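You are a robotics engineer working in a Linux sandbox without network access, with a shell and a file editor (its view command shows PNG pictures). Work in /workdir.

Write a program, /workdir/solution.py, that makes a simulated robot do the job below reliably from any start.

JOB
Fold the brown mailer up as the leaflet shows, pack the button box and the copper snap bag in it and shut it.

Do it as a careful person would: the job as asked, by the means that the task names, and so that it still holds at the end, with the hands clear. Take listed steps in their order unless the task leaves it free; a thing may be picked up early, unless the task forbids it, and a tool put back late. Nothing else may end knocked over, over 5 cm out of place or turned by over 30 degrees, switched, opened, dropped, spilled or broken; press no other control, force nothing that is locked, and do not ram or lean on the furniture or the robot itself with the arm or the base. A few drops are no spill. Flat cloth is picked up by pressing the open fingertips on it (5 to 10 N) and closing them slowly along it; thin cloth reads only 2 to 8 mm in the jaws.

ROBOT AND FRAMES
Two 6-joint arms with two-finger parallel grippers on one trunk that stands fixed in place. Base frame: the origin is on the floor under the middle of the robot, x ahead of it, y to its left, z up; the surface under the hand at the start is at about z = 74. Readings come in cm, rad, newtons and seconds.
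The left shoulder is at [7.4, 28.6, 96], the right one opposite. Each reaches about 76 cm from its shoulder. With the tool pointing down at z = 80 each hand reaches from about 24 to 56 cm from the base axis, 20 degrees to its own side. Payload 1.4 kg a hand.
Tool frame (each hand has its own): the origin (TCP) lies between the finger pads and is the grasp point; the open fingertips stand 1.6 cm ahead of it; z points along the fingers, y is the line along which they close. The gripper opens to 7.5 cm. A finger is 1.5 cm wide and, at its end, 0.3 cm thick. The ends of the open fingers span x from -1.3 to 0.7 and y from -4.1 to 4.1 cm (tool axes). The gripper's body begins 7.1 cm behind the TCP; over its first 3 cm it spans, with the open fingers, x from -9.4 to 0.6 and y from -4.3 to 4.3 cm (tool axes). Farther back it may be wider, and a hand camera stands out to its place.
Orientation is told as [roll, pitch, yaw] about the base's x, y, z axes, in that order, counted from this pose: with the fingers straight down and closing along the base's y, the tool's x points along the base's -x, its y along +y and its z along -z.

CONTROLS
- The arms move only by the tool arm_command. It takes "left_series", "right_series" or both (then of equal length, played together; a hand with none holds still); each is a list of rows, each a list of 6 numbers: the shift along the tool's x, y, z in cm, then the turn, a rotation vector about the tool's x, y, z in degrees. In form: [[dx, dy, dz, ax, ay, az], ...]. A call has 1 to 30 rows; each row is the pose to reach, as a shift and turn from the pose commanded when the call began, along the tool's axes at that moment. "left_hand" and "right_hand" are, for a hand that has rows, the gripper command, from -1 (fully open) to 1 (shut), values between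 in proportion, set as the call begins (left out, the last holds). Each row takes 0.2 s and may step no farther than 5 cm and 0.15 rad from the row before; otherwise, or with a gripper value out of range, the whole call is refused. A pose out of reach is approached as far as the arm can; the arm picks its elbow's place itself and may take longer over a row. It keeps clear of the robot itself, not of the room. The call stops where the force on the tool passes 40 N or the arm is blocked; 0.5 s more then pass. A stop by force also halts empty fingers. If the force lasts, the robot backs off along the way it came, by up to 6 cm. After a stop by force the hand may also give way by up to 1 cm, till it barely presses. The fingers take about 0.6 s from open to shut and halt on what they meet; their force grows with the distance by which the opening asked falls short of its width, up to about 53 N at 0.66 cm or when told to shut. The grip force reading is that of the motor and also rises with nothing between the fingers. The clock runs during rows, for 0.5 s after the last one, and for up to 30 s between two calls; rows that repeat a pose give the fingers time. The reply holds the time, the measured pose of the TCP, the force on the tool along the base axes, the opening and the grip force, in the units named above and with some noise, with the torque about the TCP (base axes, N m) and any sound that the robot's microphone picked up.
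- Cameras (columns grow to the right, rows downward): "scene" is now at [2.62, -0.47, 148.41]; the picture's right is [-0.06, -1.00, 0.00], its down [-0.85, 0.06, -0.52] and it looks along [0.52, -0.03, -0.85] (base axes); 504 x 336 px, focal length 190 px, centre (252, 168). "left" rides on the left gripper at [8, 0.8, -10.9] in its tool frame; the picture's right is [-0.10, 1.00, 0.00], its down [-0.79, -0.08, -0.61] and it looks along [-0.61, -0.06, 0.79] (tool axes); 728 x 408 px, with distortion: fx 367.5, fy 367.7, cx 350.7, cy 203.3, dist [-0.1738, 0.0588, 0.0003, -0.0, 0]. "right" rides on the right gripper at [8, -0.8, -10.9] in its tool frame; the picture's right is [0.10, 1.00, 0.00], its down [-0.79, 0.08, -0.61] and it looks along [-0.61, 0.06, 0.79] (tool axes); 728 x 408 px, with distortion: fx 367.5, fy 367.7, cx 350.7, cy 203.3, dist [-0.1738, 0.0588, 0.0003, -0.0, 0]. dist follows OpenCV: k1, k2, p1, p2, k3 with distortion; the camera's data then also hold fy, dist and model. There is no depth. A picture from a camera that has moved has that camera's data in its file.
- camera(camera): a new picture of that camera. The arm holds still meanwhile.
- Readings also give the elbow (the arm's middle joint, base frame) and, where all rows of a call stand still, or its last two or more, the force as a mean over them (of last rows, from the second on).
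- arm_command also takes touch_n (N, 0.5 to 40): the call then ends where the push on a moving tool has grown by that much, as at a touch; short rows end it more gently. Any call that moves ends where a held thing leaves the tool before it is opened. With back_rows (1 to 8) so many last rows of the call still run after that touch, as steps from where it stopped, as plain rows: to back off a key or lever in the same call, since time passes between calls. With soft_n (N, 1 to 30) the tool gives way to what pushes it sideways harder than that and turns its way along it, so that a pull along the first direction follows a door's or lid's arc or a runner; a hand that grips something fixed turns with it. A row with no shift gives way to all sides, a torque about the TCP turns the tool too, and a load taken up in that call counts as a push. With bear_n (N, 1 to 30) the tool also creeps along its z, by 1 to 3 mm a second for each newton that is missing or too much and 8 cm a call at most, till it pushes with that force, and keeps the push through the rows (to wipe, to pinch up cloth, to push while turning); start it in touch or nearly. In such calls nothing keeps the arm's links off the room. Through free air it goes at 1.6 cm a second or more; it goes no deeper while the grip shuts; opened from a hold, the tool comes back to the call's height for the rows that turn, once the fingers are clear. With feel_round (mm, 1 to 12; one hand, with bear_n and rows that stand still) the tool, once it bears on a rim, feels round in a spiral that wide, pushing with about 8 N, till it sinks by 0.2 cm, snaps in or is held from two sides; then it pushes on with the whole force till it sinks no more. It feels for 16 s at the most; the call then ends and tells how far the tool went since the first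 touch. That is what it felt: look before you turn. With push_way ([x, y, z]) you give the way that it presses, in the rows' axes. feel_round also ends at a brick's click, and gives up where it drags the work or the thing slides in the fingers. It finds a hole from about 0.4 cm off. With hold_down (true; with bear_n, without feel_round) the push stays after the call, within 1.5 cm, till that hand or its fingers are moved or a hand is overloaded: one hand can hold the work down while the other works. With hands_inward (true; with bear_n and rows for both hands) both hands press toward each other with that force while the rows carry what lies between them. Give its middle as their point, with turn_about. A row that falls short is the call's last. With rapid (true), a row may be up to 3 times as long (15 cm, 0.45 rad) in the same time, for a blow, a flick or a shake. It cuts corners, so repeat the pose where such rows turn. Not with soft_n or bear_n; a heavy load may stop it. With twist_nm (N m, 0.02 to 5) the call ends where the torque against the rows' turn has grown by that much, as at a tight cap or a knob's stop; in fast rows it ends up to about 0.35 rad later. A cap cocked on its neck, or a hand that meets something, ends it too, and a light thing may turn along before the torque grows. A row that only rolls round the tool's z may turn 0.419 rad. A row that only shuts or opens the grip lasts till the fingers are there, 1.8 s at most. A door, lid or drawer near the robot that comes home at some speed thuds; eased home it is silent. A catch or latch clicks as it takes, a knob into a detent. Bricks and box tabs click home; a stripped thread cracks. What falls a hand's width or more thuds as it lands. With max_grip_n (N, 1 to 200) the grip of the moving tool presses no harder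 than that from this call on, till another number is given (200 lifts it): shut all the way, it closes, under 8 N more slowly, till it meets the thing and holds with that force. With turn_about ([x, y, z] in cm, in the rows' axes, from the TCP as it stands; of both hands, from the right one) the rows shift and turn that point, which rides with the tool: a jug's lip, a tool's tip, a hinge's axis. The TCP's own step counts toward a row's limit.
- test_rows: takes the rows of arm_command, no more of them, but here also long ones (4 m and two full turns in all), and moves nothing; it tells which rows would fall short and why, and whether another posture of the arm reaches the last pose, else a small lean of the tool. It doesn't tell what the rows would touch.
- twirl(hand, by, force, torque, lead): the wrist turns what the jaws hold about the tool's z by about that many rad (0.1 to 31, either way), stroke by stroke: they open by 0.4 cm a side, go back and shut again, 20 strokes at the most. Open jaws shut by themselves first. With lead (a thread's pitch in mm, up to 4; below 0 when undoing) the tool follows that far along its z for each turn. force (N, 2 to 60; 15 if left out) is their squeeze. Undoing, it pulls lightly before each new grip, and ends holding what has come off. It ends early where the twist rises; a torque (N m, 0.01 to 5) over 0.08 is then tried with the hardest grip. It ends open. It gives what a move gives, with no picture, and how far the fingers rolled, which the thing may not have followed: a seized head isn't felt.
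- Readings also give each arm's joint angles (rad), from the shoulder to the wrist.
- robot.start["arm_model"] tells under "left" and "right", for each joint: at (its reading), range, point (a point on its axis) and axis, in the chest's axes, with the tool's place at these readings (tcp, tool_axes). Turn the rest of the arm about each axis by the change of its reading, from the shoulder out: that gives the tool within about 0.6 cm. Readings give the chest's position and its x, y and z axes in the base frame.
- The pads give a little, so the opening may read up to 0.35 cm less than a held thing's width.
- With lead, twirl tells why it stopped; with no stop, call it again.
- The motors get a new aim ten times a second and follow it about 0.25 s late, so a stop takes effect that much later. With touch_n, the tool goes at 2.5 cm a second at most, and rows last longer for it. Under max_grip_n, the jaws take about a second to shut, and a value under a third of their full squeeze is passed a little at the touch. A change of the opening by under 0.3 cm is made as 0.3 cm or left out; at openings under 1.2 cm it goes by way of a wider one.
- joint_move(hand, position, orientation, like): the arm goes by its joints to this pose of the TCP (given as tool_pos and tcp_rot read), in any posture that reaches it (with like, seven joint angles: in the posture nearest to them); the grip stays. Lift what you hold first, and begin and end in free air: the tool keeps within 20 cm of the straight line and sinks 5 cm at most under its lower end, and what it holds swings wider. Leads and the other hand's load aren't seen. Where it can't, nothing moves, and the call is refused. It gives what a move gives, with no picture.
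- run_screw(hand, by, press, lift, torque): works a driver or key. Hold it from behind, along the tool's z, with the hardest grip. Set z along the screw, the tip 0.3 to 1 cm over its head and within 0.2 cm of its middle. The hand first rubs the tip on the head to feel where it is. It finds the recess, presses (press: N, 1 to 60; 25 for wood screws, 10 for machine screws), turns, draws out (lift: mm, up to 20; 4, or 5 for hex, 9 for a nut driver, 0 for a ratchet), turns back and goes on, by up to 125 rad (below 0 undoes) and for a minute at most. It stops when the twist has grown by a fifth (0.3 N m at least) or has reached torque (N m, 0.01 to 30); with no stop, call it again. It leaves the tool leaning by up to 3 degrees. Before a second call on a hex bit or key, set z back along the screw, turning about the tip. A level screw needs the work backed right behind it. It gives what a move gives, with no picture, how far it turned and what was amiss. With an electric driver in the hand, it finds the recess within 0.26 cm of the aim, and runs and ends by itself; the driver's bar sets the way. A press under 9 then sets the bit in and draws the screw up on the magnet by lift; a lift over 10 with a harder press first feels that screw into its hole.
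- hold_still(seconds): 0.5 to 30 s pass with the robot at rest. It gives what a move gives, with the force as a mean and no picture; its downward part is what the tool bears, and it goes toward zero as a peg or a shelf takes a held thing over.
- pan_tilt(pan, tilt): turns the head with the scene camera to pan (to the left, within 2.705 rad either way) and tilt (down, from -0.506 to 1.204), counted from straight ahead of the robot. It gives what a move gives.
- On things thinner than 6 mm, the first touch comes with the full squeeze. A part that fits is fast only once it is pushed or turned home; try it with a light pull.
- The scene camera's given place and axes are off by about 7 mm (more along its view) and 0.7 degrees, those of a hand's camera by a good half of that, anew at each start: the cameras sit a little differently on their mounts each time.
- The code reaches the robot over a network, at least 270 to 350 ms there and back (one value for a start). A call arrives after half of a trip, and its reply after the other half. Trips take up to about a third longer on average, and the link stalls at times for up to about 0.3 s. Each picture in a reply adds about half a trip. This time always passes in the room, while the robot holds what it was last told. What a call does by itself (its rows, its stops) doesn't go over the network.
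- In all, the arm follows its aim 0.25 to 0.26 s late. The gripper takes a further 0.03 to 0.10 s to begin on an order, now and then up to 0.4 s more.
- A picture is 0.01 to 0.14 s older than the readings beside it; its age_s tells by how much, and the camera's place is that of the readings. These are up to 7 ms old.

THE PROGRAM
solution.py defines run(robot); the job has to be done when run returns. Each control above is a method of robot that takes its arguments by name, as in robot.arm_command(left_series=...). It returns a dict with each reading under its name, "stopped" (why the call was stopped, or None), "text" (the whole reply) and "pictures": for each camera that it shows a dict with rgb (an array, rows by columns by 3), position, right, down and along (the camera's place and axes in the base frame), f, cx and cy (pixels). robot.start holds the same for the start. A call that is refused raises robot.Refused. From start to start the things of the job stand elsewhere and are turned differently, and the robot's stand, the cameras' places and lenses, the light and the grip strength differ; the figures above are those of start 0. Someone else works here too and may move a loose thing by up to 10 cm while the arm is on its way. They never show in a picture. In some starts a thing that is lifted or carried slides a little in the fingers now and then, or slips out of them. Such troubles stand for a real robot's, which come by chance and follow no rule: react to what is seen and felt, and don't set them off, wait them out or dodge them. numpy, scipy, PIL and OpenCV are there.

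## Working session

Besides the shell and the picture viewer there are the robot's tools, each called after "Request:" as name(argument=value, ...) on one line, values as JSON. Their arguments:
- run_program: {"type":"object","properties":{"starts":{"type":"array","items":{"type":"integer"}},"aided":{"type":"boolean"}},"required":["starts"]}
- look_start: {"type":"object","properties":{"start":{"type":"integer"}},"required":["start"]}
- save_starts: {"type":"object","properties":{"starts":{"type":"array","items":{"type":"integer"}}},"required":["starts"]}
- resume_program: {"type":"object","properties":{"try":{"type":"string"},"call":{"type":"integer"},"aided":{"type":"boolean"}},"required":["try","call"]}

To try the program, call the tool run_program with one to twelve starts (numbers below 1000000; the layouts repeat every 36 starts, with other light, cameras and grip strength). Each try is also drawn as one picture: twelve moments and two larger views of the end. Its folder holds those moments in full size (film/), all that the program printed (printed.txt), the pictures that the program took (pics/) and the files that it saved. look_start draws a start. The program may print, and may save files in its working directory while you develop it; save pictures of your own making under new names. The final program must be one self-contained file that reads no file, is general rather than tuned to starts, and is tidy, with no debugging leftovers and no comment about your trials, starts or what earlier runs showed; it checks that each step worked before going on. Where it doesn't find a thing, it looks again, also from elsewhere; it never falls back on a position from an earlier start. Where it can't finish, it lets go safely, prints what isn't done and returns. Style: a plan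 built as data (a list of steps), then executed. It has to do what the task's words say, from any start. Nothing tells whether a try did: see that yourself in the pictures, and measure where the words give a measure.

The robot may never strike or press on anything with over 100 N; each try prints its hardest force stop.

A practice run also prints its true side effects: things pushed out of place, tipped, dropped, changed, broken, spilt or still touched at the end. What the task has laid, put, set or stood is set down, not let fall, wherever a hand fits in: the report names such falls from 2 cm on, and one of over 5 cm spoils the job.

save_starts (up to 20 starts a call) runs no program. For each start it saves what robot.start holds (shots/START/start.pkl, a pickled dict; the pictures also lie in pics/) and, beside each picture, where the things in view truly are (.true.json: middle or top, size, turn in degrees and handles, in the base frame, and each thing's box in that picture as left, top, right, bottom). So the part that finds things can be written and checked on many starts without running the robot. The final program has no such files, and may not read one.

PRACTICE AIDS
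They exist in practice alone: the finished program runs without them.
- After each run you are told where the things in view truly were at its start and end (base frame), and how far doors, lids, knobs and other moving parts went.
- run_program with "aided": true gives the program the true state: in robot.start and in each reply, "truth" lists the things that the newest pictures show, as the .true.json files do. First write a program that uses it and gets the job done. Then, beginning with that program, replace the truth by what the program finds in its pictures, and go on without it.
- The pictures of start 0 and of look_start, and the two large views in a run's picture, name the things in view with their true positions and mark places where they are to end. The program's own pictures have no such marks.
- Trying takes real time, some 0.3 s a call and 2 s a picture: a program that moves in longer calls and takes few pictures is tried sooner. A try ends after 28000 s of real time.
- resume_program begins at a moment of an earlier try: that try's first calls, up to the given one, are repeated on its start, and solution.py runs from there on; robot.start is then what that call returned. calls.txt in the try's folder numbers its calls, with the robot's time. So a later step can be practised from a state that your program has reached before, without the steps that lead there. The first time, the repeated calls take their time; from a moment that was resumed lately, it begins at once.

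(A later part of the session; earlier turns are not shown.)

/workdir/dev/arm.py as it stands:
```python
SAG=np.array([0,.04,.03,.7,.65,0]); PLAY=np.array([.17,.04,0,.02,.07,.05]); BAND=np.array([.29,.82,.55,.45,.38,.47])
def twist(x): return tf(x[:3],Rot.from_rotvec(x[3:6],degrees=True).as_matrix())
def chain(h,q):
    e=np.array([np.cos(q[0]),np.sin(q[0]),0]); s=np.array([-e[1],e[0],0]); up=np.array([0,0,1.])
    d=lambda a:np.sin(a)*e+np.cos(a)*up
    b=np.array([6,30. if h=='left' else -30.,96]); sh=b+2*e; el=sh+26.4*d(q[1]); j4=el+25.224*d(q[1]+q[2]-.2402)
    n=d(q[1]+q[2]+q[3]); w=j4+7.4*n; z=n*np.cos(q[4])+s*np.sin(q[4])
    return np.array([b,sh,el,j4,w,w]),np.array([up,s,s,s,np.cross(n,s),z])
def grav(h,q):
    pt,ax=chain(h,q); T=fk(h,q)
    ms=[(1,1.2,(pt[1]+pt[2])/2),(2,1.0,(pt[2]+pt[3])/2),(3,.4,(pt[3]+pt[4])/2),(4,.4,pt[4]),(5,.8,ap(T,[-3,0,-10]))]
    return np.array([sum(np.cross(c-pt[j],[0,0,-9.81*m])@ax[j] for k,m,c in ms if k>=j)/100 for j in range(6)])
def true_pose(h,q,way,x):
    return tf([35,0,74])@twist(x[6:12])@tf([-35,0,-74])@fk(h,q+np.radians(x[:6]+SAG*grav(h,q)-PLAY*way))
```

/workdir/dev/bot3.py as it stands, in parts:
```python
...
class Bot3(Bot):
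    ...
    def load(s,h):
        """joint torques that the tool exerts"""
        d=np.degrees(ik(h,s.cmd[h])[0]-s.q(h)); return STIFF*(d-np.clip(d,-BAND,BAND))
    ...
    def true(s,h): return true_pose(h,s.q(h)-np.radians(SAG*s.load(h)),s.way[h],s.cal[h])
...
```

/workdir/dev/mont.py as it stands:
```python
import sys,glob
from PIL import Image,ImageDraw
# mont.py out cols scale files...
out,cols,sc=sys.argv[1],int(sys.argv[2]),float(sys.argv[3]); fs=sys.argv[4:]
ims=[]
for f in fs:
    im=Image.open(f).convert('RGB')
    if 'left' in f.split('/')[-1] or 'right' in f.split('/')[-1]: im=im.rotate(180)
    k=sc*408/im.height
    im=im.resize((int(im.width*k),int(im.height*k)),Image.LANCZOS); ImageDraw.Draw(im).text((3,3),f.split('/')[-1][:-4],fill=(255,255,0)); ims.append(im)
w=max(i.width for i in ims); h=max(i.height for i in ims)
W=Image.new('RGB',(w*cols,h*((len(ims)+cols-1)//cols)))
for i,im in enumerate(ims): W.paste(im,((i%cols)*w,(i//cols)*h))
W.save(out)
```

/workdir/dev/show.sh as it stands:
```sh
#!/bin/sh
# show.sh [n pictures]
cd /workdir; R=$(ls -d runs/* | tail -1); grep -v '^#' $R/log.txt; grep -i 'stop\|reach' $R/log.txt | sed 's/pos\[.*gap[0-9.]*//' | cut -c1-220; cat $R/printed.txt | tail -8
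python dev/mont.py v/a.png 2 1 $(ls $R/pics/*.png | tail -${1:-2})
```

```bash
cd /workdir/dev; cat steps.py shape.py; cat e11.py e12.py e13.py
```

```text
def other(h): return 'left' if h=='right' else 'right'
def lift(b,h,d,x,hinge,edge,k0,top,a=0,squeeze=15,press=15,dwell=5,inset=2):
    R=flap(d,x); s=np.sign(np.cross(-UP,x)@-np.array(d,float)); L=edge-hinge; r=float(np.clip(hinge+L*cosd(k0)-6.85,hinge-inset,hinge-.35)); flat=k0<6; g0=hinge+L*cosd(k0)-r+.65
    def chord(k): e=np.array([hinge+L*cosd(k)-r,L*sind(k)]); return np.hypot(*e),np.degrees(np.arctan2(e[1],e[0]))
    t0=2.3 if flat else 0
    def both(gap):
        A=R(r,.3,t0,gap/2,a,(0,-press)); B=R(r+gap,0,t0,-gap/2,a,(0,-3*flat)); return Aim(A.T,A.W+B.W)
    def at(k):
        c,e=chord(k); return R(r,.3,t0-e+chord(k0)[1],(c*cosd(chord(k0)[1])-.35)/2,a,(0,-press))
    b.to(h,R(r,3+L*sind(k0),t0,g0/2,a),grip(g0)); b.do(h,[R(r,.3,t0,g0/2,a),both(g0)],step=1)
    b.do(h,[both(hinge+L*cosd(k0)-r-.2)]*2,grip(4.8),max_grip_n=squeeze); b.look(h,'pinched',s); b.log('   outer',b.tip(h,-s),b.last[h+'_grasp_force'])
    b.do(h,[at(k) for k in np.linspace(k0,top,int((top-k0)/8)+2)[1:]]+[at(top)]*dwell,rstep=.148); b.look(h,'top',s)
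    t=t0-chord(top)[1]+chord(k0)[1]
    b.do(h,[R(r,.3,t,3.75,a)],-1,max_grip_n=200); b.do(h,[R(r,3,t,3.75,a),R(r,7,-5,3.75,a)],step=2.5); b.look(h,'free',s); b.sync()
def angs(b): return truth_state(b.truth)[1]
def drag(b,h,d,x,hinge,edge,ang,M1,a=0):
    R=flap(d,x); e=max(ang,32); k=edge-hinge-2; r,w=hinge+k*cosd(ang),.15+k*sind(ang)
    at=lambda back:R(r+back*cosd(e),w+back*sind(e),90-e,0,a)
    b.to(h,R(r+4,w+7,90-e,0,a),grip(2.4)); b.do(h,[at(4),at(0)]); b.do(h,[at(0)]*3,1,max_grip_n=200); b.look(h,'gripped')
    M0=b.M; G=at(0); c0,c1=ap(M0,G.T[:3,3]),ap(M1,G.T[:3,3]); dy=wrap(yaw(M1)-yaw(M0)); P=[]
    for k in np.linspace(0,1,9):
        Rm=rotv(UP,yaw(M0)+dy*k); P.append(tf(c0*(1-k)+c1*k-Rm@G.T[:3,3]+.3*UP,Rm)@G)
    b.do(h,P+[M1@G],world=True); b.M=M1; b.look(h,'moved')
    b.do(h,[at(0)]*2,grip(2.4)); b.do(h,[at(4),R(r+4,w+7,90-e,0,a)],step=2.5); b.look(h,'let go'); b.sync()
def hold(b,h,R,r,t,a=0,f=14,w=.3):
    b.to(h,R(r+3,w+6,t,0,a),1); b.do(h,[R(r,w+1,t,0,a),R(r,w+.14,t,0,a),R(r,w+.14,t,0,a,(0,-f))],step=1.2); b.look(h,'hold')
def arcw(R,hinge,rad,ks,t=55,a=0): return [R(hinge+rad*cosd(k),.15+rad*sind(k),t,0,a) for k in ks]
def swing(R,hinge,rad,ks,M,t=55,a=0,off=.25):
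    rad=np.broadcast_to(rad,len(ks))
    return [R(hinge+r*cosd(k)+off*sind(k),.15+r*sind(k)-off*cosd(k),t,0,a,(-M/r*sind(k),M/r*cosd(k))) for r,k in zip(rad,ks)]
def flap(d,x,p=0):
    d=np.array(d,float); x=np.array(x,float); s=np.sign(np.cross(-UP,x)@-d)
    def R(r,w,t,y=0,a=0,F=(0,0)):
        z=-d*sind(t)-UP*cosd(t)
        return aim(d*r+UP*w+x*a,z*cosd(p)-x*sind(p),x*cosd(p)+z*sind(p),s*y,d*F[0]+UP*F[1]+x*(F[2] if len(F)>2 else 0))
    return R
def turn(b,h,M1):
    """carry the box by its front wall"""
    for _ in range(3):
        b.sync(); M0=b.M; dy=wrap(yaw(M1)-yaw(M0))
        if abs(dy)<4 and np.linalg.norm((M1-M0)[:3,3])<1.5: return
        k=angs(b)['front']; best=None
        for sx in (1,-1):
            for a in (-4,4):
                G=aim([a,-5.17-3.5*cosd(k),3.6],-UP,[sx,0,0]); P=[]
                for f in np.linspace(0,1,19):
                    A=tf(M0[:3,3]*(1-f)+M1[:3,3]*f+.2*UP,rotv(UP,yaw(M0)+dy*f))@G; m=ik(h,A.T)[1].min()
                    if m<6: break
                    P.append(A)
                if best is None or len(P)>len(best[1]): best=G,P
        G,P=best; up=lambda A,z:tf(UP*z)@A; b.log('> turn',len(P))
        b.to(h,up(G,6),grip(3)); b.do(h,G); b.do(h,[G]*3,1,max_grip_n=200)
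        b.do(h,P+[up(P[-1],-.2)],world=True); b.do(h,[up(P[-1],-.2)]*2,grip(3),world=True); b.do(h,up(P[-1],7),world=True,step=2.5)
        b.pic('scene')
def hold2(b,h,s,f=12):
    """press the base from side s"""
    t=33; z=np.array([-s*sind(t),0,-cosd(t)]); A=lambda w,F=0,back=0:aim(np.array([s*2,-.7,.3+w])-z*back,z,[s,0,0],F=(0,0,-F),low=True)
    b.to(h,A(3,0,9),1); b.do(h,[A(1),A(0),A(0,f)]); b.look(h,'hold')
    return [A(0),A(1),A(3,0,9)]
def ear(b,h,s,e,top=147):
    """e=-1 front, 1 back"""
    R=flap([s,0,0],[0,-1,0],22); v0=5.17+2.4*cosd(angs(b)['front' if e<0 else 'back']-6)
    def at(k,rad=3.7,M=0,w=2.4):
        off=.65*abs(cosd(k))+.3
        return R(8.47+rad*cosd(k)+off*sind(k),w,50,0,-e*(v0-rad*sind(k)+off*cosd(k)),(-M/rad*sind(k),0,e*M/rad*cosd(k)))
    b.to(h,at(-18,6.5,w=7),1); b.do(h,[at(-18,6),at(-18)],step=2)
    b.do(h,[at(k,M=4) for k in np.linspace(0,top,10)]); b.look(h,'ear top')
    b.call('hold_still',seconds=5)
    b.do(h,[at(k) for k in np.linspace(top,75,5)]+[R(15,5,50,0,-e*2)],step=2); b.look(h,'ear off')
def straighten(b,h,s):
    R=flap([s,0,0],[0,-1,0],0)
    b.to(h,R(17,12,55,0,-11),1); b.do(h,[R(10.5,12,55,0,-11),R(10.5,12,55,0,-4.4),R(10.5,12,55,0,-8),R(17,12,55,0,-8)],step=2); b.look(h,'back up')
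    R=flap([s,0,0],[0,-1,0],22)
    b.do(h,[R(17,9,40,0,8.5),R(6,5,40,0,8.5),R(6,5,40,0,5.6,(0,0,-1.5)),R(6,5,40,0,8),R(14,9,40,0,8)],step=2); b.look(h,'front up')
def roll(b,h,s,a=1.,c=4.2):
    R=flap([s,0,0],[0,-1,0],22); n='R' if s>0 else 'L'; k=angs(b)['inner'+n]; e=lambda a:np.array([cosd(a),sind(a)])
    def at(o,f,t,gap=0,M=8,c=c):
        tp=min(90,max(8,f-k-5)); P=np.array([8.83,.15])+6.1*e(o)+.67*e(o+tp)+c*e(o+f)+.25*e(o+f-90)
        d=P-[8.83,.15] if o<90 else c*e(o+f); F=M*np.array([-d[1],d[0]])/(d@d)
        return R(*P,t,gap/2,a,F)
    f0=k+13
    if angs(b)['outer'+n]<35:
        b.to(h,R(25,7,55,0,a),1); b.do(h,[R(23.5,.8,55,0,a),R(20,.8,55,0,a)],step=1.2)
        b.do(h,[at(o,f0,55,c=4.5) for o in range(0,86,12)]); b.look(h,'o84')
        b.do(h,[at(o,f0,55,M=0) for o in range(72,10,-12)],step=3); b.look(h,'back')
    b.do(h,[at(22,k,50,6.5,0)]*2,grip(6.5),step=2)
    b.do(h,[at(o,f0,45,6.5) for o in (40,55,70,80,91)]); b.look(h,'o91',s)
    b.do(h,[at(91,f,t,6.5) for f,t in ((50,37),(70,27),(90,15))]); b.look(h,'level',s); b.pic('scene')
    b.do(h,[at(91,f,t,6.5) for f,t in ((108,7),(125,0))]); b.look(h,'35 down',s)
    b.do(h,[at(91,125,0,5.2)]*2,grip(5.2),max_grip_n=25); b.look(h,'backed',s)
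    b.do(h,[at(91,150,0,3.6)]*2,grip(3.6)); b.look(h,'60 down',s); b.pic('scene')
    G=R(8.5,2.1,0,0,a)
    b.do(h,[G]*6,1); b.look(h,'shut',s); b.log([l for l in b.last['text'].split('\n') if 'sound' in l or 'click' in l])
    b.do(h,[G]*3,grip(3),max_grip_n=200); b.look(h,'opened',s); b.do(h,R(8.5,9,0,0,a+3),step=2.5)
def rod(a,c,r,n=4):
    a,c=np.array(a,float),np.array(c,float); z=unit(c-a); R=frame(z,np.eye(3)[np.abs(z).argmin()]); k=np.linspace(0,2*np.pi,12,endpoint=False)
    ring=r*(np.outer(np.cos(k),R[:,0])+np.outer(np.sin(k),R[:,1]))
    return np.vstack([a+(c-a)*t+ring for t in np.linspace(0,1,n)])
def shape(h,T,gap):
    q=ik(h,T)[0]; pt,ax=chain(h,q); sy=.8 if h=='left' else -.8; f=[]
    for s in (1,-1):
        for d in np.linspace(0,8.7,12):
            for x in np.linspace(.65,-.65-min(d,8.7),2+int(d)):
                f+=[(x,s*gap/2,1.6-d),(x,s*min(gap/2+.2+.3*d,4.3),1.6-d)]
    body=[(x,y,z) for x in np.linspace(-9.4,.6,6) for y in np.linspace(-4.3,4.3,5) for z in (-7.1,-10.1)]
    return {'finger':ap(T,f),'body':ap(T,body),'motor':ap(T,rod([-4.4,0,-10],[-4.4,0,-19.5],3)),
     'camera':ap(T,np.vstack([rod([-1,sy,-12.6],[7,sy,-12.4],.7),rod([8,sy,-11],[9.4,sy,-12.9],1.8,2)])),
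     'wrist':rod(pt[4]+4*ax[4],pt[4]+9.5*ax[4],3),
     'j4':rod(pt[3]-3.5*ax[3],pt[3]+3.5*ax[3],3.2,3),'fore':rod(pt[3],pt[2],3,8)}
def run(robot):
    b=Bot3(robot,31); X=[-1,0,0]
    b.park(); b.pic('scene'); b.sync()
    for i in range(3):
        k=angs(b)['tuck']
        if k<18: lift(b,'left',[0,1,0],X,21.2,26.75,k,45 if k<6 else 58,2.5)
    if angs(b)['tuck']<12: return
    drag(b,'left',[0,1,0],X,21.2,26.75,angs(b)['tuck'],tf([40,-6,74]),2.5)
    b.park('left'); b.pic('scene'); b.sync()
    for i in range(3):
        k=angs(b)['front']
        if k<18: lift(b,'right',[0,-1,0],X,5.17,11.21,k,45 if k<6 else 58,4)
    b.park(); b.pic('scene')
def run(robot):
    b=Bot3(robot,31); X=[-1,0,0]; b.sync(); f,k='right','left'
    F,B=flap([0,-1,0],X),flap([0,1,0],X)
    hold(b,k,B,2.5,55,0,12)
    b.to(f,F(14,7,55,0,2.3),1); b.do(f,[F(12.5,.6,55,0,2.3),F(9.9,.6,55,0,2.3)],step=1.2)
    b.do(f,swing(F,5.17,4.8,range(15,91,15),13,a=2.3)); b.look(f,'90')
    b.do(f,swing(F,5.17,4.8,range(105,136,15),15,a=2.3)); b.look(f,'135')
    r,w=5.17+4.6*cosd(138),.15+4.6*sind(138)
    b.do(f,F(r,w,62,0,2.3,(-6,-12))); b.look(f,'pressed')
    b.do(k,[B(2.5,.5,55),B(5,4,55),B(29,7,55),B(28,.6,55),B(24.4,.6,55)],step=2.5)
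    b.do(k,swing(B,5.17,[19.2,19,18.7,18.4],[12,24,36,48],12)); b.look(k,'48')
    b.do(k,swing(B,5.17,[18.2,18],[62,76],14)); b.look(k,'76')
    b.do(k,swing(B,5.17,[17.7,17.4,17.2],[88,100,110],14)); b.look(k,'110'); b.pic('scene')
    b.call('hold_still',seconds=4)
    b.do(k,swing(B,5.17,[17.5,18,19,21,22],[100,85,70,58,45],0)+[B(22,5,58)],step=3); b.look(k,'off'); b.pic('scene')
    if angs(b)['back']<25: return
    b.do(k,swing(B,5.17,5.3,[25],0,t=58)); b.look(k,'under')
    b.do(k,swing(B,5.17,5.3,[40,55,70,85,100],14)); b.look(k,'100')
    b.do(k,swing(B,5.17,5.3,[112,125,138],16)); b.look(k,'138')
    b.do(k,swing(B,5.17,5.3,[140],35)); b.look(k,'pressed'); b.pic('scene')
    b.call('hold_still',seconds=8); b.look(k,'held')
    b.run(**{k:swing(B,5.17,5.3,[137,120,105,90,75],0)+[B(14,9,55)],f:swing(F,5.17,4.8,[137,120,105,90,75],0,a=2.3)+[F(14,9,55)]}); b.look(f,'off')
    b.park(); b.pic('scene'); b.look(f,'end')
def run(robot):
    b=Bot3(robot,31); b.sync(); S=((1,'right','R'),(-1,'left','L'))
    turn(b,'right',tf([43.5,0,74],rotv(UP,-90)))
    b.park(); b.pic('scene'); b.sync()
    for s,h,n in S:
        for i in range(3):
            k=angs(b)['inner'+n]
            if k<17: lift(b,h,[s,0,0],[0,-1,0],15.6,21.59,k,k+38,3.3,squeeze=12,inset=.35)
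    for s,h,n in S:
        b.park(h); out=hold2(b,other(h),-s)
        ear(b,h,s,-1); ear(b,h,s,1)
        if s<0: straighten(b,h,s); b.log('call',b.n); roll(b,h,s)
        b.do(other(h),out,step=2.5); b.park(); b.pic('scene'); b.sync(); b.look(h,'end')
```

```bash
cd /workdir; ls v/ | head -50; ls runs | tail -8; ls runs/039_start31 runs/039_start31/pics; cat dev/fit.py dev/cam.py; cat dev/t13.py dev/e15.py
```

```text
a.png
b.png
037_start31
038_start31
039_start31
040_start31
041_start31
042_start31
043_start31
044_start31
runs/039_start31:
calls.txt
film
film.png
log.txt
p009_scene.pkl
p017_scene.pkl
p019_scene.pkl
p026_scene.pkl
p033_scene.pkl
p038_scene.pkl
p045_scene.pkl
p052_scene.pkl
p057_scene.pkl
pics
printed.txt
rec.pk
solution.py

runs/039_start31/pics:
086_scene.json
086_scene.png
097_scene.json
097_scene.png
107_scene.json
107_scene.png
109_scene.json
109_scene.png
117_scene.json
117_scene.png
125_scene.json
125_scene.png
131_scene.json
131_scene.png
139_scene.json
139_scene.png
147_scene.json
147_scene.png
153_scene.json
153_scene.png
from scipy.ndimage import map_coordinates,gaussian_filter
NAMES=list(PANELS)
def make_marks():
    rows=[]
    for i,(n,(par,pt,out,poly)) in enumerate(PANELS.items()):
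        loops=[poly]+([[(s*8.0,-1.1),(s*8.0,1.1),(s*8.41,1.1),(s*8.41,-1.1)][::s] for s in (1,-1)] if n=='base' else [])
        for j,loop in enumerate(loops):
            for a,c in zip(loop,loop[1:]+loop[:1]):
                a,c=np.array(a),np.array(c); L=np.linalg.norm(c-a); t=(c-a)/L; m=max(1,round(L/.45))
                rows+=[(i,j>0,*(a+t*L*(k+.5)/m),0,*t,0) for k in range(m)]
    rows=np.array(rows); return rows[:,0].astype(int),rows[:,1]>0,rows[:,2:5],rows[:,5:8]
OWNER,HOLE,MARKS,TANG=make_marks()
POLYS=[np.array(p[3]) for p in PANELS.values()]
def inside(poly,q):
    a,c=poly[None],np.roll(poly,-1,0)[None]; x,y=q[:,:1],q[:,1:2]
    cross=(a[...,1]>y)!=(c[...,1]>y)
    return (cross&(x<a[...,0]+(y-a[...,1])*(c[...,0]-a[...,0])/(c[...,1]-a[...,1]+1e-12))).sum(1)%2==1
def first_hit(F,eye,D):
    """panel that each ray meets first (-1: none) and how far along"""
    who=np.full(len(D),-1); far=np.full(len(D),np.inf)
    for i,T in enumerate(F):
        e=ap(inv(T),eye); d=D@T[:3,:3]; t=(np.sign(e[2])*CARD/2-e[2])/(d[:,2]+1e-12)
        ok=(t>0)&(t<far); ok[ok]=inside(POLYS[i],(e+t[:,None]*d)[ok]); who[ok]=i; far[ok]=t[ok]
    return who,far
def place(F,own,P): return np.einsum('nij,nj->ni',F[own,:3,:3],P)+F[own,:3,3]
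class View:
    def __init__(s,pic):
        s.p=pic; rgb=gaussian_filter(pic['rgb'].astype(np.float32),(.7,.7,0))+6
        s.lum=np.log(rgb[...,1]); soft=gaussian_filter(rgb,(.8,.8,0))
        s.hue=soft[...,1]/soft[...,0]; s.blue=soft[...,2]/soft[...,0]; s.size=np.array(s.lum.shape[::-1])
    def at(s,im,uv): return map_coordinates(im,[uv[...,1],uv[...,0]],order=1,mode='nearest')
    def edges(s,C,ang):
        """visible edge marks: owner, point in the panel, pixel, outward normal, whether card lies behind"""
        F=np.array(list(frames(ang).values())); eye=C[:3,3]
        side=np.sign(np.einsum('ij,ij->i',F[:,:3,2],eye-F[:,:3,3]))
        P=MARKS+np.outer(side[OWNER],[0,0,CARD/2]); W=place(F,OWNER,P); Q=ap(inv(C),W)
        ok=(Q[:,2]>3)&(np.hypot(Q[:,0],Q[:,1])<1.6*Q[:,2])
        facing=np.abs(np.einsum('ij,ij->i',F[OWNER,:3,2],W-eye))/np.linalg.norm(W-eye,axis=1); ok&=facing>.2
        uv=proj(s.p,W,C); ok&=(uv>4).all(1)&(uv<s.size-5).all(1)
        k=np.flatnonzero(ok); own,P,W,uv=OWNER[k],P[k],W[k],uv[k]; out=np.cross(TANG[k],[0,0,1])
        who,_=first_hit(F,eye,place(F,own,P-.2*out)-eye); back,far=first_hit(F,eye,place(F,own,P+.15*out)-eye)
        alike=np.abs(np.einsum('ij,ij->i',F[own,:3,2],F[back,:3,2]))>.9
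        ok=(who==own)&(HOLE[k]|(back<0)|((far>.98)&~alike))
        t=proj(s.p,place(F,own,P+.05*TANG[k]),C)-uv; n=np.c_[t[:,1],-t[:,0]]/np.linalg.norm(t,axis=1,keepdims=True)
        n*=np.sign(((proj(s.p,place(F,own,P+.05*out),C)-uv)*n).sum(1))[:,None]
        return own[ok],P[ok],uv[ok],n[ok],((back>=0)&~HOLE[k])[ok]
    def strength(s,uv,n,oncard):
        a,b=s.at(s.lum,uv-n),s.at(s.lum,uv+n); d=np.where(oncard,np.abs(a-b),a-b)
        hi,ho=s.at(s.hue,uv-2.5*n),s.at(s.hue,uv+2.5*n); bi,bo=s.at(s.blue,uv-2.5*n),s.at(s.blue,uv+2.5*n)
        card=(np.abs(hi-s.tone)<.075)&(bi<.82)
        other=np.where(oncard,np.abs(ho-s.tone)<.075,ho<hi-.02)
        return np.where(card&other&(uv>2).all(-1)&(uv<s.size-3).all(-1),np.maximum(d,0),0)
    def learn(s,C,ang):
        own,P,uv,n,on=s.edges(C,ang); q=uv-12*n; h=s.at(s.hue,q)[(s.at(s.blue,q)<.78)&(s.at(s.lum,q)>4.2)]
        s.tone=np.clip(np.percentile(h,70),.77,.92) if len(h)>10 else .84
    def shift(s,C,ang,reach,turn):
        """pixel targets for the edge marks from the best common shift and turn"""
        own,P,uv,n,on=s.edges(C,ang); k=slice(None,None,max(1,len(uv)//120)); u,m,o=uv[k],n[k],on[k]; mid=u.mean(0); best=(-1,)
        g=np.arange(-reach,reach+1,2.5); G=np.stack(np.meshgrid(g,g),-1).reshape(-1,1,2)
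        for a in np.radians(np.arange(-turn,turn+.1,1.5)):
            R=np.array([[np.cos(a),np.sin(a)],[-np.sin(a),np.cos(a)]])
            sc=np.minimum(s.strength((u-mid)@R+mid+G,m*1.8,o),.25).sum(1); i=sc.argmax()
            if sc[i]>best[0]: best=(sc[i],(uv-mid)@R+mid+G[i])
        return own,P,best[1],n,np.ones(len(n))
    def match(s,C,ang,reach):
        own,P,uv,n,on=s.edges(C,ang); ts=np.arange(-reach,reach+.1,.5)
        d=s.strength(uv[:,None]+ts[:,None]*n[:,None],n[:,None],on[:,None])
        peak=np.zeros_like(d,bool); peak[:,1:-1]=(d[:,1:-1]>=d[:,:-2])&(d[:,1:-1]>=d[:,2:])
        k=(np.minimum(d,.2)*peak*(1-.5*(ts/reach)**2)).argmax(1).clip(1,len(ts)-2); i=np.arange(len(k))
        a,b,c=d[i,k-1],d[i,k],d[i,k+1]; t=ts[k]+.25*np.clip((a-c)/(a-2*b+c-1e-9),-1,1); ok=(b>.04)&peak[i,k]
        s.seen=len(ok)
        return own[ok],P[ok],(uv+t[:,None]*n)[ok],n[ok],np.ones(ok.sum())
def solve(view,model,x,mean,info,m,scale,sigma=1.5,iters=4):
    own,P,tgt,n,w0=m
    def res(x):
        C,ang=model(x); F=np.array(list(frames(ang).values()))
        return ((proj(view.p,place(F,own,P),C)-tgt)*n).sum(1)
    r=res(x); J=np.column_stack([(res(x+1e-4*e)-r)/1e-4 for e in np.eye(len(x))])
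    for it in range(iters):
        w=w0/(1+(r/scale)**2)/sigma**2; H=J.T@(w[:,None]*J)+info
        x=x-np.linalg.solve(H,J.T@(w*r)+info@(x-mean)); r=res(x)
    return x,H,r
def twist(x): return tf(x[:3],Rot.from_rotvec(x[3:6],degrees=True).as_matrix())
def overlay(view,C,ang,m=None):
    im=view.p['rgb'].copy(); own,P,uv,n,on=view.edges(C,ang)
    for q,o in zip(uv,on): cv2.circle(im,tuple((q*16).round().astype(int)),14,(255,0,255) if o else (0,0,255),-1,cv2.LINE_AA,4)
    if m is not None:
        for q in m[2]: cv2.circle(im,tuple((q*16).round().astype(int)),10,(0,255,0),-1,cv2.LINE_AA,4)
    return im
def camT(p): return tf(p['position'],np.column_stack([p['right'],p['down'],p['along']]))
def camK(p): return np.array([[p['f'],0,p['cx']],[0,p.get('fy',p['f']),p['cy']],[0,0,1.]]),np.array(p.get('dist',np.zeros(5)),float)
def proj(p,P,T=None):
    T=camT(p) if T is None else T
    Q=ap(inv(T),np.atleast_2d(P)); K,D=camK(p); x=Q[:,:2]/Q[:,2:]; r2=(x*x).sum(1,keepdims=True)
    x=x*(1+D[0]*r2+D[1]*r2*r2); return x*[K[0,0],K[1,1]]+K[:2,2]
def rays(p,uv):
    K,D=camK(p); x=cv2.undistortPointsIter(np.array(uv,float).reshape(-1,1,2),K,D,None,None,(3,30,1e-9)).reshape(-1,2); return np.c_[x,np.ones(len(x))]
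def ortho(p,T,o,ex,ey,xr,yr,s):
    X,Y=np.meshgrid(np.arange(*xr,1/s),np.arange(*yr,1/s)); P=np.array(o)+X.reshape(-1,1)*ex+Y.reshape(-1,1)*ey
    uv=proj(p,P,T).astype(np.float32).reshape(*X.shape,2)
    return cv2.remap(p['rgb'],uv[...,0],uv[...,1],cv2.INTER_CUBIC)
exec(''.join(open('dev/'+f).read() for f in ('lib.py','model.py','cam.py','arm.py','shape.py')))
import glob
cal=pickle.load(open('dev/cal.pkl','rb')); ims=[]
for f in [sorted(glob.glob('runs/038*/p*scene.pkl'))[0],sorted(glob.glob('runs/040*/p*scene.pkl'))[1]]:
    d=pickle.load(open(f,'rb')); r=d['read']; p=d['pic']
    im=cv2.resize((255*(p['rgb']/255.)**.55).astype(np.uint8),None,fx=5,fy=5,interpolation=cv2.INTER_CUBIC)
    for h in HANDS:
        M=tf(r[h+'_tool_pos'],Rot.from_euler('xyz',r[h+'_tcp_rot']).as_matrix()@R0)
        for (n,P),c in zip(shape(h,M,r[h+'_finger_gap']).items(),[(255,0,0),(0,255,0),(0,0,255),(255,255,0),(255,0,255),(0,255,255),(255,128,0)]):
            for u in proj(p,P)*5+2: cv2.circle(im,tuple(u.round().astype(int)),1,c,-1)
    ims.append(im[480:1050,650:2000])
cv2.imwrite('v/a.png',np.vstack(ims)[...,::-1])
def run(robot):
    b=Bot3(robot,31); b.sync()
    def st(t,tag):
        if t: b.call('hold_still',seconds=t)
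        a=truth_state({x['name']:x for x in b.last['truth']}|{'brown mailer':b.truth['brown mailer']})[1]
        b.log('>',tag,t,{k:a.get(k) for k in ('front','back','lid','tuck','fearR','fearL')})
    st(1,'rest'); st(30,'rest'); st(30,'rest')
    out=hold2(b,'left',-1); h='right'; st(0,'held')
    z=[-.6,.3,-.74]; A=lambda v,w=5,F=0:aim([6,v,w],z,[-.3,-1,0],F=(0,F,0))
    b.to(h,A(-9,9),1); b.do(h,A(-8.5))
    for dwell in (1,30):
        b.do(h,A(-5.7,F=2)); st(0,'pushed'); st(dwell,'pushed'); b.do(h,A(-8.5)); st(0,'free'); st(5,'free'); st(30,'free')
    b.do(h,[A(-8.5,9),A(-3,9),A(-3)])
    for v in (-6,-7,-8):
        b.do(h,A(v)); st(0,'out'); b.do(h,A(-3)); st(0,'free'); st(10,'free')
```

View /workdir/start0/pics/000_scene.png

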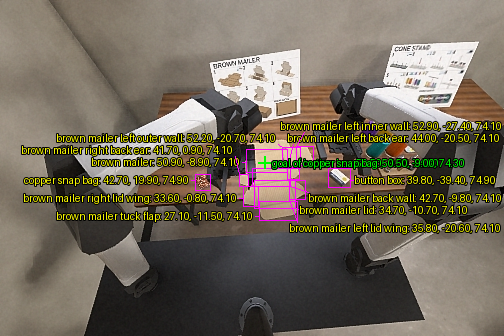

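```bash
cd /workdir; cat dev/e14.py; sed -n 60,130p runs/039_start31/calls.txt | cut -c1-150; grep '^>' runs/039_start31/log.txt | cut -c1-260; grep '^>' runs/040_start31/log.txt | cut -c1-260;  grep '^>' runs/041_start31/log.txt | cut -c1-260
```

```text
def run(robot):
    b=Bot3(robot,31); b.sync()
    for s,h,n in ((1,'right','R'),):
        for i in range(3):
            k=angs(b)['inner'+n]
            if k<17: lift(b,h,[s,0,0],[0,-1,0],15.6,21.59,k,k+35,3.3,squeeze=12,inset=.35)
        out=hold2(b,other(h),-s)
        roll(b,h,s); b.do(other(h),out,step=2.5); b.park(); b.pic('scene'); b.look(h,'end')
60 151.9 s arm_command
61 156.3 s arm_command
62 156.8 s camera
63 158.1 s joint_move
64 159.3 s joint_move
65 163.9 s arm_command
66 165.7 s arm_command
67 167.5 s arm_command
68 171.8 s arm_command
69 173.4 s arm_command
70 174.9 s arm_command
71 175.3 s camera
72 182.6 s arm_command
73 185.5 s arm_command
74 187.2 s arm_command
75 189.0 s arm_command
76 193.9 s arm_command
77 195.5 s arm_command
78 197.1 s arm_command
79 197.5 s camera
80 202.5 s arm_command
81 202.9 s camera
82 207.1 s arm_command
83 210.3 s arm_command
84 215.5 s arm_command
85 217.5 s arm_command
86 220.1 s arm_command
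87 221.8 s arm_command
88 222.2 s camera
89 228.3 s hold_still
90 230.8 s arm_command
91 233.4 s arm_command
92 235.3 s arm_command
93 237.9 s arm_command
94 239.7 s arm_command
95 240.1 s camera
96 246.2 s hold_still
97 248.8 s arm_command
98 251.5 s arm_command
99 256.1 s arm_command
100 256.5 s camera
101 260.9 s arm_command
102 264.0 s arm_command
103 269.1 s arm_command
104 270.2 s arm_command
105 273.1 s arm_command
106 274.9 s arm_command
107 275.2 s camera
108 281.3 s hold_still
109 283.8 s arm_command
110 286.4 s arm_command
111 288.3 s arm_command
112 290.9 s arm_command
113 292.7 s arm_command
114 293.1 s camera
115 299.2 s hold_still
116 302.0 s arm_command
117 304.7 s arm_command
118 309.4 s arm_command
119 309.8 s camera
> turn 16
> turn 19
> hold | front=86 back=74 tuck=28 fearR=-8 fearL=-8 | tip [-1.98 -1.1   0.45] F [ -0.2  -0.1 -11.7] gap 0.0 slid [0. 0.] 0.0
> ear 90 | front=91 back=74 tuck=28 fearR=86 fearL=-8 | tip [ 9.06 -2.02  2.35] F [-2.6  0.7 -1.8] gap 0.0 slid [0. 0.] 0.0
> ear top | front=77 back=74 tuck=28 fearR=144 fearL=-8 | tip [ 6.05 -2.99  2.48] F [-2.3  0.5 -1.6] gap 0.0 slid [0. 0.] 0.0
> ear off | front=77 back=74 tuck=28 fearR=85 fearL=-8 | tip [15.08 -1.72  4.96] F [ 0.2 -0.3  0.7] gap 0.0 slid [0. 0.] 0.0
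> ear 90 | front=77 back=76 tuck=28 bearR=92 fearR=85 fearL=-8 | tip [8.7  1.43 2.66] F [-0.1  0.1  0.3] gap 0.0 slid [0. 0.] 0.0
> ear top | front=77 back=68 tuck=28 bearR=134 fearR=85 fearL=-8 | tip [5.93 2.79 2.79] F [-0.4  0.4 -0. ] gap 0.0 slid [0. 0.] 0.0
> ear off | front=77 back=69 tuck=28 bearR=79 fearR=85 fearL=-8 | tip [15.05  1.78  4.84] F [ 0.3 -0.5  0.2] gap 0.0 slid [0. 0.] 0.0
> hold | front=77 back=69 tuck=26 bearR=79 fearR=85 fearL=-8 | tip [ 2.18 -0.88  0.67] F [  0.2  -0.2 -11.6] gap 0.0 slid [0. 0.] 0.0
> ear 90 | front=88 back=69 tuck=26 bearR=79 fearR=85 fearL=95 | tip [-8.62 -2.16  2.32] F [ 0.3  0.2 -0.2] gap 0.0 slid [0.  0.1] 0.0
> ear top | front=77 back=69 tuck=26 bearR=79 fearR=85 fearL=159 | tip [-5.7  -3.61  1.94] F [-0.3 -0.4 -0.3] gap 0.0 slid [0.  0.1] 0.0
> ear off | front=77 back=69 tuck=26 bearR=79 fearR=85 fearL=94 | tip [-14.54  -2.27   4.6 ] F [-4.1 -2.5  2.1] gap 0.0 slid [0. 0.] 0.0
> ear 90 | front=77 back=77 lid=-2 tuck=26 bearR=79 fearR=85 bearL=92 fearL=94 | tip [-8.5   1.04  2.68] F [ 0.1  0.1 -0.2] gap 0.0 slid [0. 0.] 0.0
> ear top | front=77 back=72 lid=-2 tuck=26 bearR=79 fearR=85 bearL=134 fearL=94 | tip [-5.55  2.19  2.6 ] F [ 0.8  1.2 -1.7] gap 0.0 slid [0. 0.] 0.0
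> ear off | front=77 back=72 lid=-2 tuck=26 bearR=79 fearR=85 bearL=79 fearL=94 | tip [-14.73   1.55   4.83] F [-1.1 -0.8  0.4] gap 0.0 slid [0. 0.] 0.0
> pinched | front=77 back=72 tuck=25 bearR=79 fearR=85 bearL=79 fearL=94 | tip [15.31 -3.57  0.28] F [  1.3   0.4 -17.1] gap 6.27 slid [ 0.1 -0.1] 0.0
> top | front=77 back=70 lid=-2 tuck=25 topR=5 innerR=31 bearR=87 fearR=85 bearL=79 fearL=94 | tip [15.38 -3.7   0.43] F [  0.5   1.5 -11.5] gap 6.03 slid [ 0.1 -0.1] 0.0
> free | front=77 back=70 lid=-2 tuck=25 innerR=11 bearR=79 fearR=85 bearL=79 fearL=94 | tip [15.26 -3.37  6.81] F [-0.1  0.   0.4] gap 7.5 slid [0.2 0. ] 1.0
> pinched | front=77 back=70 tuck=25 innerR=11 bearR=79 fearR=85 bearL=79 fearL=94 | tip [15.38 -3.69  0.3 ] F [  2.    0.4 -12.9] gap 5.98 slid [0. 0.] -0.0
> top | front=77 back=70 tuck=25 innerR=44 bearR=86 fearR=85 bearL=79 fearL=94 | tip [15.67 -3.88  0.49] F [  0.1   1.7 -11. ] gap 5.5 slid [0. 0.] -0.0
> free | front=77 back=70 tuck=25 innerR=19 bearR=79 fearR=85 bearL=79 fearL=94 | tip [15.28 -3.33  6.93] F [-0.1 -0.   0. ] gap 7.5 slid [0.  0.1] -0.0
> hold | front=77 back=70 tuck=25 innerR=19 bearR=79 fearR=85 bearL=79 fearL=94 | tip [-2.29 -1.23  0.45] F [  0.1   0.2 -12. ] gap 0.0 slid [0. 0.] -0.0
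> under | front=77 back=70 tuck=25 innerR=20 bearR=79 fearR=85 bearL=79 fearL=94 | tip [20.13 -1.32  0.85] F [-1.5  1.  -0.8] gap 0.0 slid [0. 0.] -0.0
> o45 | front=77 back=70 tuck=25 outerR=42 topR=8 innerR=32 bearR=79 fearR=85 bearL=79 fearL=94 | tip [14.96 -1.11  9.7 ] F [-2.2  1.6 -0.6] gap 0.0 slid [0. 0.] -0.0
> o75 | front=77 back=70 tuck=25 outerR=71 topR=8 innerR=33 bearR=81 fearR=85 bearL=79 fearL=94 | tip [ 9.56 -1.1  11.23] F [-2.2  1.2 -0.6] gap 0.0 slid [0. 0.] -0.0
> opened | front=77 back=70 tuck=25 outerR=52 topR=2 innerR=22 bearR=79 fearR=85 bearL=79 fearL=94 | tip [ 9.35 -1.04 11.21] F [-0.1  0.2 -0.3] gap 6.47 slid [0. 0.] -0.0
> o91 | front=77 back=70 tuck=25 outerR=76 innerR=21 bearR=84 fearR=85 bearL=79 fearL=94 | tip [ 6.22 -1.02 11.6 ] F [-3.8  2.  -4.8] gap 6.45 slid [0. 0.] -0.0
> level | front=77 back=70 tuck=25 outerR=90 innerR=20 bearR=90 fearR=90 bearL=79 fearL=94 | tip [ 2.85 -1.03  8.31] F [-1.2  2.4 -7.2] gap 6.45 slid [0. 0.] -0.0
> 35 down | front=77 back=70 tuck=25 outerR=55 topR=13 innerR=47 bearR=79 fearR=85 bearL=79 fearL=94 | tip [ 6.22 -1.2   3.69] F [-1.   0.  -1.9] gap 6.49 slid [0. 0.] -0.0
> backed | front=77 back=70 tuck=25 outerR=58 topR=12 innerR=47 bearR=79 fearR=85 bearL=79 fearL=94 | tip [ 7.39 -1.31  3.71] F [-3.2  0.4 -4.1] gap 5.08 slid [0. 0.] -0.0
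> 60 down | front=74 back=70 tuck=25 outerR=51 topR=15 innerR=54 bearR=79 fearR=74 bearL=79 fearL=94 | tip [ 9.26 -1.48  3.23] F [ -3.8   3.5 -12.6] gap 3.81 slid [0. 0.] -0.0
> shut | front=65 back=70 tuck=25 outerR=57 topR=13 innerR=47 bearR=79 fearR=72 bearL=79 fearL=94 | tip [10.45 -1.62  3.95] F [ -5.4   5.1 -13.6] gap 2.07 slid [0. 0.] -0.0
> opened | front=70 back=70 tuck=25 outerR=50 topR=12 innerR=53 bearR=79 fearR=82 bearL=79 fearL=94 | tip [10.75 -1.55  3.43] F [ -5.7   3.8 -11. ] gap 2.53 slid [0. 0.] -0.0
> end | front=70 back=70 tuck=25 outerR=55 innerR=27 bearR=79 fearR=85 bearL=79 fearL=94 | tip [ 38.05 -13.95  21.63] F [ 0.1  0.2 -1.1] gap 2.46 slid [-3.1  0.9] -5.0
> rest 1 {'front': None, 'back': None, 'lid': None, 'tuck': None, 'fearR': None, 'fearL': None}
> rest 30 {'front': None, 'back': None, 'lid': None, 'tuck': None, 'fearR': None, 'fearL': None}
> rest 30 {'front': None, 'back': None, 'lid': None, 'tuck': None, 'fearR': None, 'fearL': None}
> hold | front=77 back=72 lid=-2 tuck=25 bearR=79 fearR=85 bearL=79 fearL=94 | tip [-2.24 -1.06  0.45] F [ -0.3  -0.2 -11.3] gap 0.0 slid [0. 0.] 0.0
> held 0 {'front': 77.2, 'back': 72.1, 'lid': -1.5, 'tuck': None, 'fearR': 85.4, 'fearL': 94.0}
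> pushed 0 {'front': 92.7, 'back': 72.0, 'lid': -1.4, 'tuck': None, 'fearR': 85.4, 'fearL': 94.0}
> pushed 1 {'front': 92.7, 'back': 72.0, 'lid': -1.4, 'tuck': None, 'fearR': 85.4, 'fearL': 94.0}
> free 0 {'front': 86.9, 'back': 72.0, 'lid': -1.4, 'tuck': None, 'fearR': 85.4, 'fearL': 94.0}
> free 5 {'front': 86.9, 'back': 72.0, 'lid': -1.4, 'tuck': None, 'fearR': 85.3, 'fearL': 93.9}
> free 30 {'front': 86.9, 'back': 72.0, 'lid': -1.4, 'tuck': None, 'fearR': 85.3, 'fearL': 93.9}
> pushed 0 {'front': 92.7, 'back': 72.0, 'lid': -1.4, 'tuck': None, 'fearR': 85.3, 'fearL': 93.9}
> pushed 30 {'front': 92.7, 'back': 72.0, 'lid': -1.3, 'tuck': None, 'fearR': 85.3, 'fearL': 93.9}
> free 0 {'front': 86.9, 'back': 72.0, 'lid': -1.3, 'tuck': None, 'fearR': 85.3, 'fearL': 93.9}
> free 5 {'front': 86.9, 'back': 72.0, 'lid': -1.3, 'tuck': None, 'fearR': 85.3, 'fearL': 93.9}
> free 30 {'front': 86.9, 'back': 72.0, 'lid': -1.3, 'tuck': None, 'fearR': 85.3, 'fearL': 93.9}
> out 0 {'front': 69.6, 'back': 72.0, 'lid': -1.3, 'tuck': None, 'fearR': 85.4, 'fearL': 93.9}
> free 0 {'front': 69.9, 'back': 72.0, 'lid': -1.3, 'tuck': None, 'fearR': 85.4, 'fearL': 93.9}
> free 10 {'front': 69.9, 'back': 72.0, 'lid': -1.3, 'tuck': None, 'fearR': 85.4, 'fearL': 93.8}
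> out 0 {'front': 62.5, 'back': 72.0, 'lid': -1.3, 'tuck': None, 'fearR': 85.1, 'fearL': 93.8}
> free 0 {'front': 69.8, 'back': 72.0, 'lid': -1.3, 'tuck': None, 'fearR': 85.1, 'fearL': 93.8}
> free 10 {'front': 69.9, 'back': 72.0, 'lid': -1.3, 'tuck': None, 'fearR': 85.1, 'fearL': 93.8}
> out 0 {'front': 56.6, 'back': 72.0, 'lid': -1.3, 'tuck': None, 'fearR': 85.1, 'fearL': 93.8}
> free 0 {'front': 69.8, 'back': 72.0, 'lid': -1.3, 'tuck': None, 'fearR': 85.1, 'fearL': 93.8}
> free 10 {'front': 69.9, 'back': 72.0, 'lid': -1.2, 'tuck': None, 'fearR': 85.1, 'fearL': 93.8}
```

```bash
cd /workdir/dev; sh mk.sh lib.py model.py arm.py bot3.py steps.py e14.py
```

```text
(no output)
```

Request:
resume_program(try="039_start31", call=119, aided=true)

```text
start 31: the program ran to its end; ended at 387 s after 34 calls; force stops 0; side effects: none; picture: runs/045_start31/film.png
truly, at the start (base frame, cm): brown mailer middle [46.1, 10.5, 74.1], turned 17.0 degrees; button box middle [44.4, -37.6, 74.9], turned -140.0 degrees; brown mailer inside top [46.0, 10.9, 74.3], turned 17.0 degrees; copper snap bag middle [41.7, 44.8, 74.9], turned 41.0 degrees; knurled mast rod middle [31.5, -51.0, 81.0], turned -90.0 degrees; plain mast rod middle [31.5, -56.5, 81.0], turned -90.0 degrees; teal thread cone middle [41.5, -49.2, 79.6], turned 120.0 degrees; peg block middle [31.5, -56.0, 75.2], turned -90.0 degrees; brown mailer left lid wing middle [31.8, 23.1, 74.1], turned to 0.0 degrees (shut 90.0, open 0.0); orange thread cone middle [41.5, -58.5, 79.6], turned -20.0 degrees; brown mailer left back ear middle [33.5, 15.0, 74.1], turned to 0.0 degrees (shut 90.0, open 0.0); black thumb nut middle [31.5, -61.5, 76.1], turned -90.0 degrees; brown mailer lid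 middle [41.3, 26.0, 74.1], turned to -0.0 degrees (shut 90.0, open 0.0); brown mailer tuck flap middle [39.1, 33.3, 74.1], turned to -0.0 degrees (shut 90.0, open 0.0); purple thread cone middle [51.0, -49.2, 79.6], turned 50.0 degrees; brown mailer back wall middle [43.7, 18.3, 74.1], turned to -0.0 degrees (shut 90.0, open 0.0)
truly, at the end (base frame, cm): brown mailer middle [40.8, 0.0, 74.1], turned -89.0 degrees; button box middle [44.4, -37.6, 74.9], turned -140.0 degrees; brown mailer inside top [41.2, 0.0, 74.3], turned -89.0 degrees; copper snap bag middle [41.7, 44.8, 74.9], turned 41.0 degrees; knurled mast rod middle [31.5, -51.0, 81.0], turned -90.0 degrees; plain mast rod middle [31.5, -56.5, 81.0], turned -90.0 degrees; teal thread cone middle [41.5, -49.2, 79.6], turned 120.0 degrees; peg block middle [31.5, -56.0, 75.2], turned -90.0 degrees; orange thread cone middle [41.5, -58.5, 79.6], turned -20.0 degrees; black thumb nut middle [31.5, -61.5, 76.1], turned -90.0 degrees; purple thread cone middle [51.0, -49.2, 79.6], turned 50.0 degrees; brown mailer left inner wall middle [40.5, 18.5, 74.2], turned to -0.1 degrees (shut 90.0, open 0.0); brown mailer right wall top middle [41.0, -12.8, 79.2], turned to 29.2 degrees (shut 90.0, open 0.0); brown mailer right inner wall middle [41.0, -10.5, 81.3], turned to 64.0 degrees (shut 90.0, open 0.0); brown mailer left wall top middle [40.5, 15.2, 74.2], turned to -0.1 degrees (shut 90.0, open 0.0); yellow thread cone middle [51.0, -58.5, 79.6], turned -90.0 degrees
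truly, parts that move: brown mailer left lid wing turns from 90 (shut) to 0 (open) degrees: 0 at the start, -0.3 to 0 on the way, -0.3 at the end; brown mailer left back ear turns from 90 (shut) to 0 (open) degrees: 0 at the start, 0 to 78.8 on the way, 78.7 at the end; brown mailer lid turns from 90 (shut) to 0 (open) degrees: -0 at the start, -1.6 to -0 on the way, -1.3 at the end; brown mailer tuck flap turns from 90 (shut) to 0 (open) degrees: -0 at the start, -0 to 25.4 on the way, 25.1 at the end; brown mailer back wall turns from 90 (shut) to 0 (open) degrees: -0 at the start, -0 to 72.1 on the way, 69.1 at the end; brown mailer right inner wall turns from 90 (shut) to 0 (open) degrees: -0 at the start, -0 to 118.6 on the way, 64 at the end; brown mailer left inner wall turns from 90 (shut) to 0 (open) degrees: -0.1 at the start, -0.1 to -0.1 on the way, -0.1 at the end; brown mailer left wall top turns from 90 (shut) to 0 (open) degrees: -0.1 at the start, -0.1 to -0.1 on the way, -0.1 at the end
```

```bash
sh /workdir/dev/show.sh 4
```

```text
> pinched | front=77 back=72 tuck=25 bearR=79 fearR=85 bearL=79 fearL=94 | tip [15.33 -3.57  0.28] F [  1.2   0.4 -17.5] gap 6.25 slid [ 0.1 -0.1] 0.0
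   outer [21.58 -3.6   0.05] 14.3
> top | front=77 back=70 lid=-2 tuck=25 topR=5 innerR=32 bearR=87 fearR=85 bearL=79 fearL=94 | tip [15.41 -3.71  0.44] F [  0.5   1.4 -11.5] gap 6.01 slid [ 0.1 -0.1] 0.0
> free | front=77 back=70 lid=-2 tuck=25 innerR=11 bearR=79 fearR=85 bearL=79 fearL=94 | tip [15.22 -3.3   6.95] F [0. 0. 0.] gap 7.5 slid [ 0.2 -0.1] 1.0
> pinched | front=77 back=70 tuck=25 innerR=11 bearR=79 fearR=85 bearL=79 fearL=94 | tip [15.41 -3.74  0.29] F [  2.    0.5 -12.9] gap 5.94 slid [0.  0.1] -0.0
   outer [21.35 -3.76  0.22] 14.0
> top | front=77 back=70 tuck=25 innerR=44 bearR=85 fearR=85 bearL=79 fearL=94 | tip [15.69 -3.93  0.52] F [  0.1   1.9 -11.3] gap 5.48 slid [0.  0.1] -0.0
> free | front=77 back=70 tuck=25 innerR=19 bearR=79 fearR=85 bearL=79 fearL=94 | tip [15.37 -3.35  6.91] F [-0.2 -0.1  0. ] gap 7.48 slid [0.  0.1] -0.0
> hold | front=77 back=70 tuck=25 innerR=19 bearR=79 fearR=85 bearL=79 fearL=94 | tip [-2.21 -1.14  0.46] F [ -0.2  -0.1 -11.5] gap 0.0 slid [0. 0.] -0.0
> o84 | front=77 back=70 tuck=25 outerR=81 topR=8 innerR=32 bearR=86 fearR=87 bearL=79 fearL=94 | tip [ 7.74 -1.07 11.01] F [-1.7  0.5 -1.1] gap 0.0 slid [0. 0.] -0.0
> back | front=77 back=70 tuck=25 outerR=38 innerR=20 bearR=79 fearR=85 bearL=79 fearL=94 | tip [18.72 -0.95  4.14] F [ 0.  -0.   0.1] gap 0.0 slid [0. 0.] -0.0
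> o91 | front=77 back=70 tuck=25 outerR=90 topR=8 innerR=32 bearR=90 fearR=90 bearL=79 fearL=94 | tip [ 6.55 -1.2  10.06] F [-1.3  0.3 -1.1] gap 6.51 slid [0. 0.] -0.0
> level | front=77 back=70 tuck=25 outerR=94 topR=41 innerR=56 bearR=101 fearR=106 bearL=79 fearL=94 | tip [ 4.28 -1.19  6.42] F [-0.1  0.2 -2. ] gap 6.51 slid [0. 0.] -0.0
> 35 down | front=77 back=70 tuck=25 outerR=87 topR=58 innerR=77 bearR=88 fearR=89 bearL=79 fearL=94 | tip [ 4.84 -1.14  3.85] F [ 1.  -0.2 -0.2] gap 6.53 slid [0. 0.] -0.0
> backed | front=77 back=70 tuck=25 outerR=87 topR=56 innerR=81 bearR=88 fearR=89 bearL=79 fearL=94 | tip [ 4.98 -1.18  3.57] F [ 0.9 -0.2  0.8] gap 5.35 slid [0. 0.] -0.0
> 60 down | front=77 back=70 tuck=25 outerR=89 topR=55 innerR=101 bearR=89 fearR=89 bearL=79 fearL=94 | tip [ 6.08 -1.13  2.54] F [ 1.2  0.2 -0.5] gap 3.78 slid [0. 0.] -0.0
> shut | front=77 back=70 tuck=25 outerR=90 topR=53 innerR=119 bearR=90 fearR=90 bearL=79 fearL=94 | tip [ 7.5  -1.06  2.43] F [ 0.1  0.1 -0. ] gap 1.43 slid [0. 0.] -0.0
[]
> opened | front=77 back=69 tuck=25 outerR=90 topR=40 innerR=115 bearR=89 fearR=89 bearL=79 fearL=94 | tip [ 6.12 -0.96  2.58] F [0.7 0.3 0.1] gap 3.06 slid [0. 0.] -0.0
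> end | front=77 back=69 tuck=25 outerR=51 topR=29 innerR=64 bearR=79 fearR=85 bearL=79 fearL=94 | tip [ 38.02 -13.95  21.66] F [-0.1  0.2 -0.7] gap 3.06 slid [0. 0.] -0.0
```

```bash
cd /workdir; ls runs/045_start31/pics runs/045_start31/film | head -40; cat dev/zoom.py dev/mont.py; python - <<'E'
import json
d=json.load(open('shots/31/pics/000_scene.true.json')) if False else None
import glob
f=glob.glob('shots/31/**/*scene*.true.json',recursive=True)[0]
d=json.load(open(f))
L=d if isinstance(d,list) else d.get('things',d)
for t in L:
    if 'inner' in t['name'] or 'top' in t['name'] or 'tuck' in t['name']: print(t)
E
```

```text
runs/045_start31/film:
00_309s.png
01_310s.png
02_310s.png
03_327s.png
04_347s.png
05_368s.png
06_368s.png
07_368s.png
08_373s.png
09_387s.png
10_387s.png
11_387s.png

runs/045_start31/pics:
158_scene.json
158_scene.png
185_scene.json
185_scene.png
189_scene.json
189_scene.png
195_scene.json
195_scene.png
import sys
from PIL import Image
# zoom.py out x0 y0 x1 y1 k files (coordinates in the turned picture)
out=sys.argv[1]; box=list(map(int,sys.argv[2:6])); k=int(sys.argv[6]); fs=sys.argv[7:]
w,h=(box[2]-box[0])*k,(box[3]-box[1])*k; W=Image.new('RGB',(w*len(fs),h))
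for i,f in enumerate(fs):
    im=Image.open(f); im=im if 'scene' in f else im.rotate(180)
    W.paste(im.crop(box).resize((w,h),Image.BICUBIC).point(lambda v:255*(v/255)**.6),(i*w,0))
W.save(out)
import sys,glob
from PIL import Image,ImageDraw
# mont.py out cols scale files...
out,cols,sc=sys.argv[1],int(sys.argv[2]),float(sys.argv[3]); fs=sys.argv[4:]
ims=[]
for f in fs:
    im=Image.open(f).convert('RGB')
    if 'left' in f.split('/')[-1] or 'right' in f.split('/')[-1]: im=im.rotate(180)
    k=sc*408/im.height
    im=im.resize((int(im.width*k),int(im.height*k)),Image.LANCZOS); ImageDraw.Draw(im).text((3,3),f.split('/')[-1][:-4],fill=(255,255,0)); ims.append(im)
w=max(i.width for i in ims); h=max(i.height for i in ims)
W=Image.new('RGB',(w*cols,h*((len(ims)+cols-1)//cols)))
for i,im in enumerate(ims): W.paste(im,((i%cols)*w,(i//cols)*h))
W.save(out)
{'name': 'brown mailer tuck flap', 'centre': [39.1, 33.3, 74.1], 'handles': [[38.5, 35.2, 74.1]], 'moves': 'turns', 'axis': [0.96, 0.29, 0.0], 'pivot': [39.9, 30.8, 74.1], 'now': -0.0, 'shut_open': [90.0, 0.0], 'box': [146, 157, 165, 194]}
```

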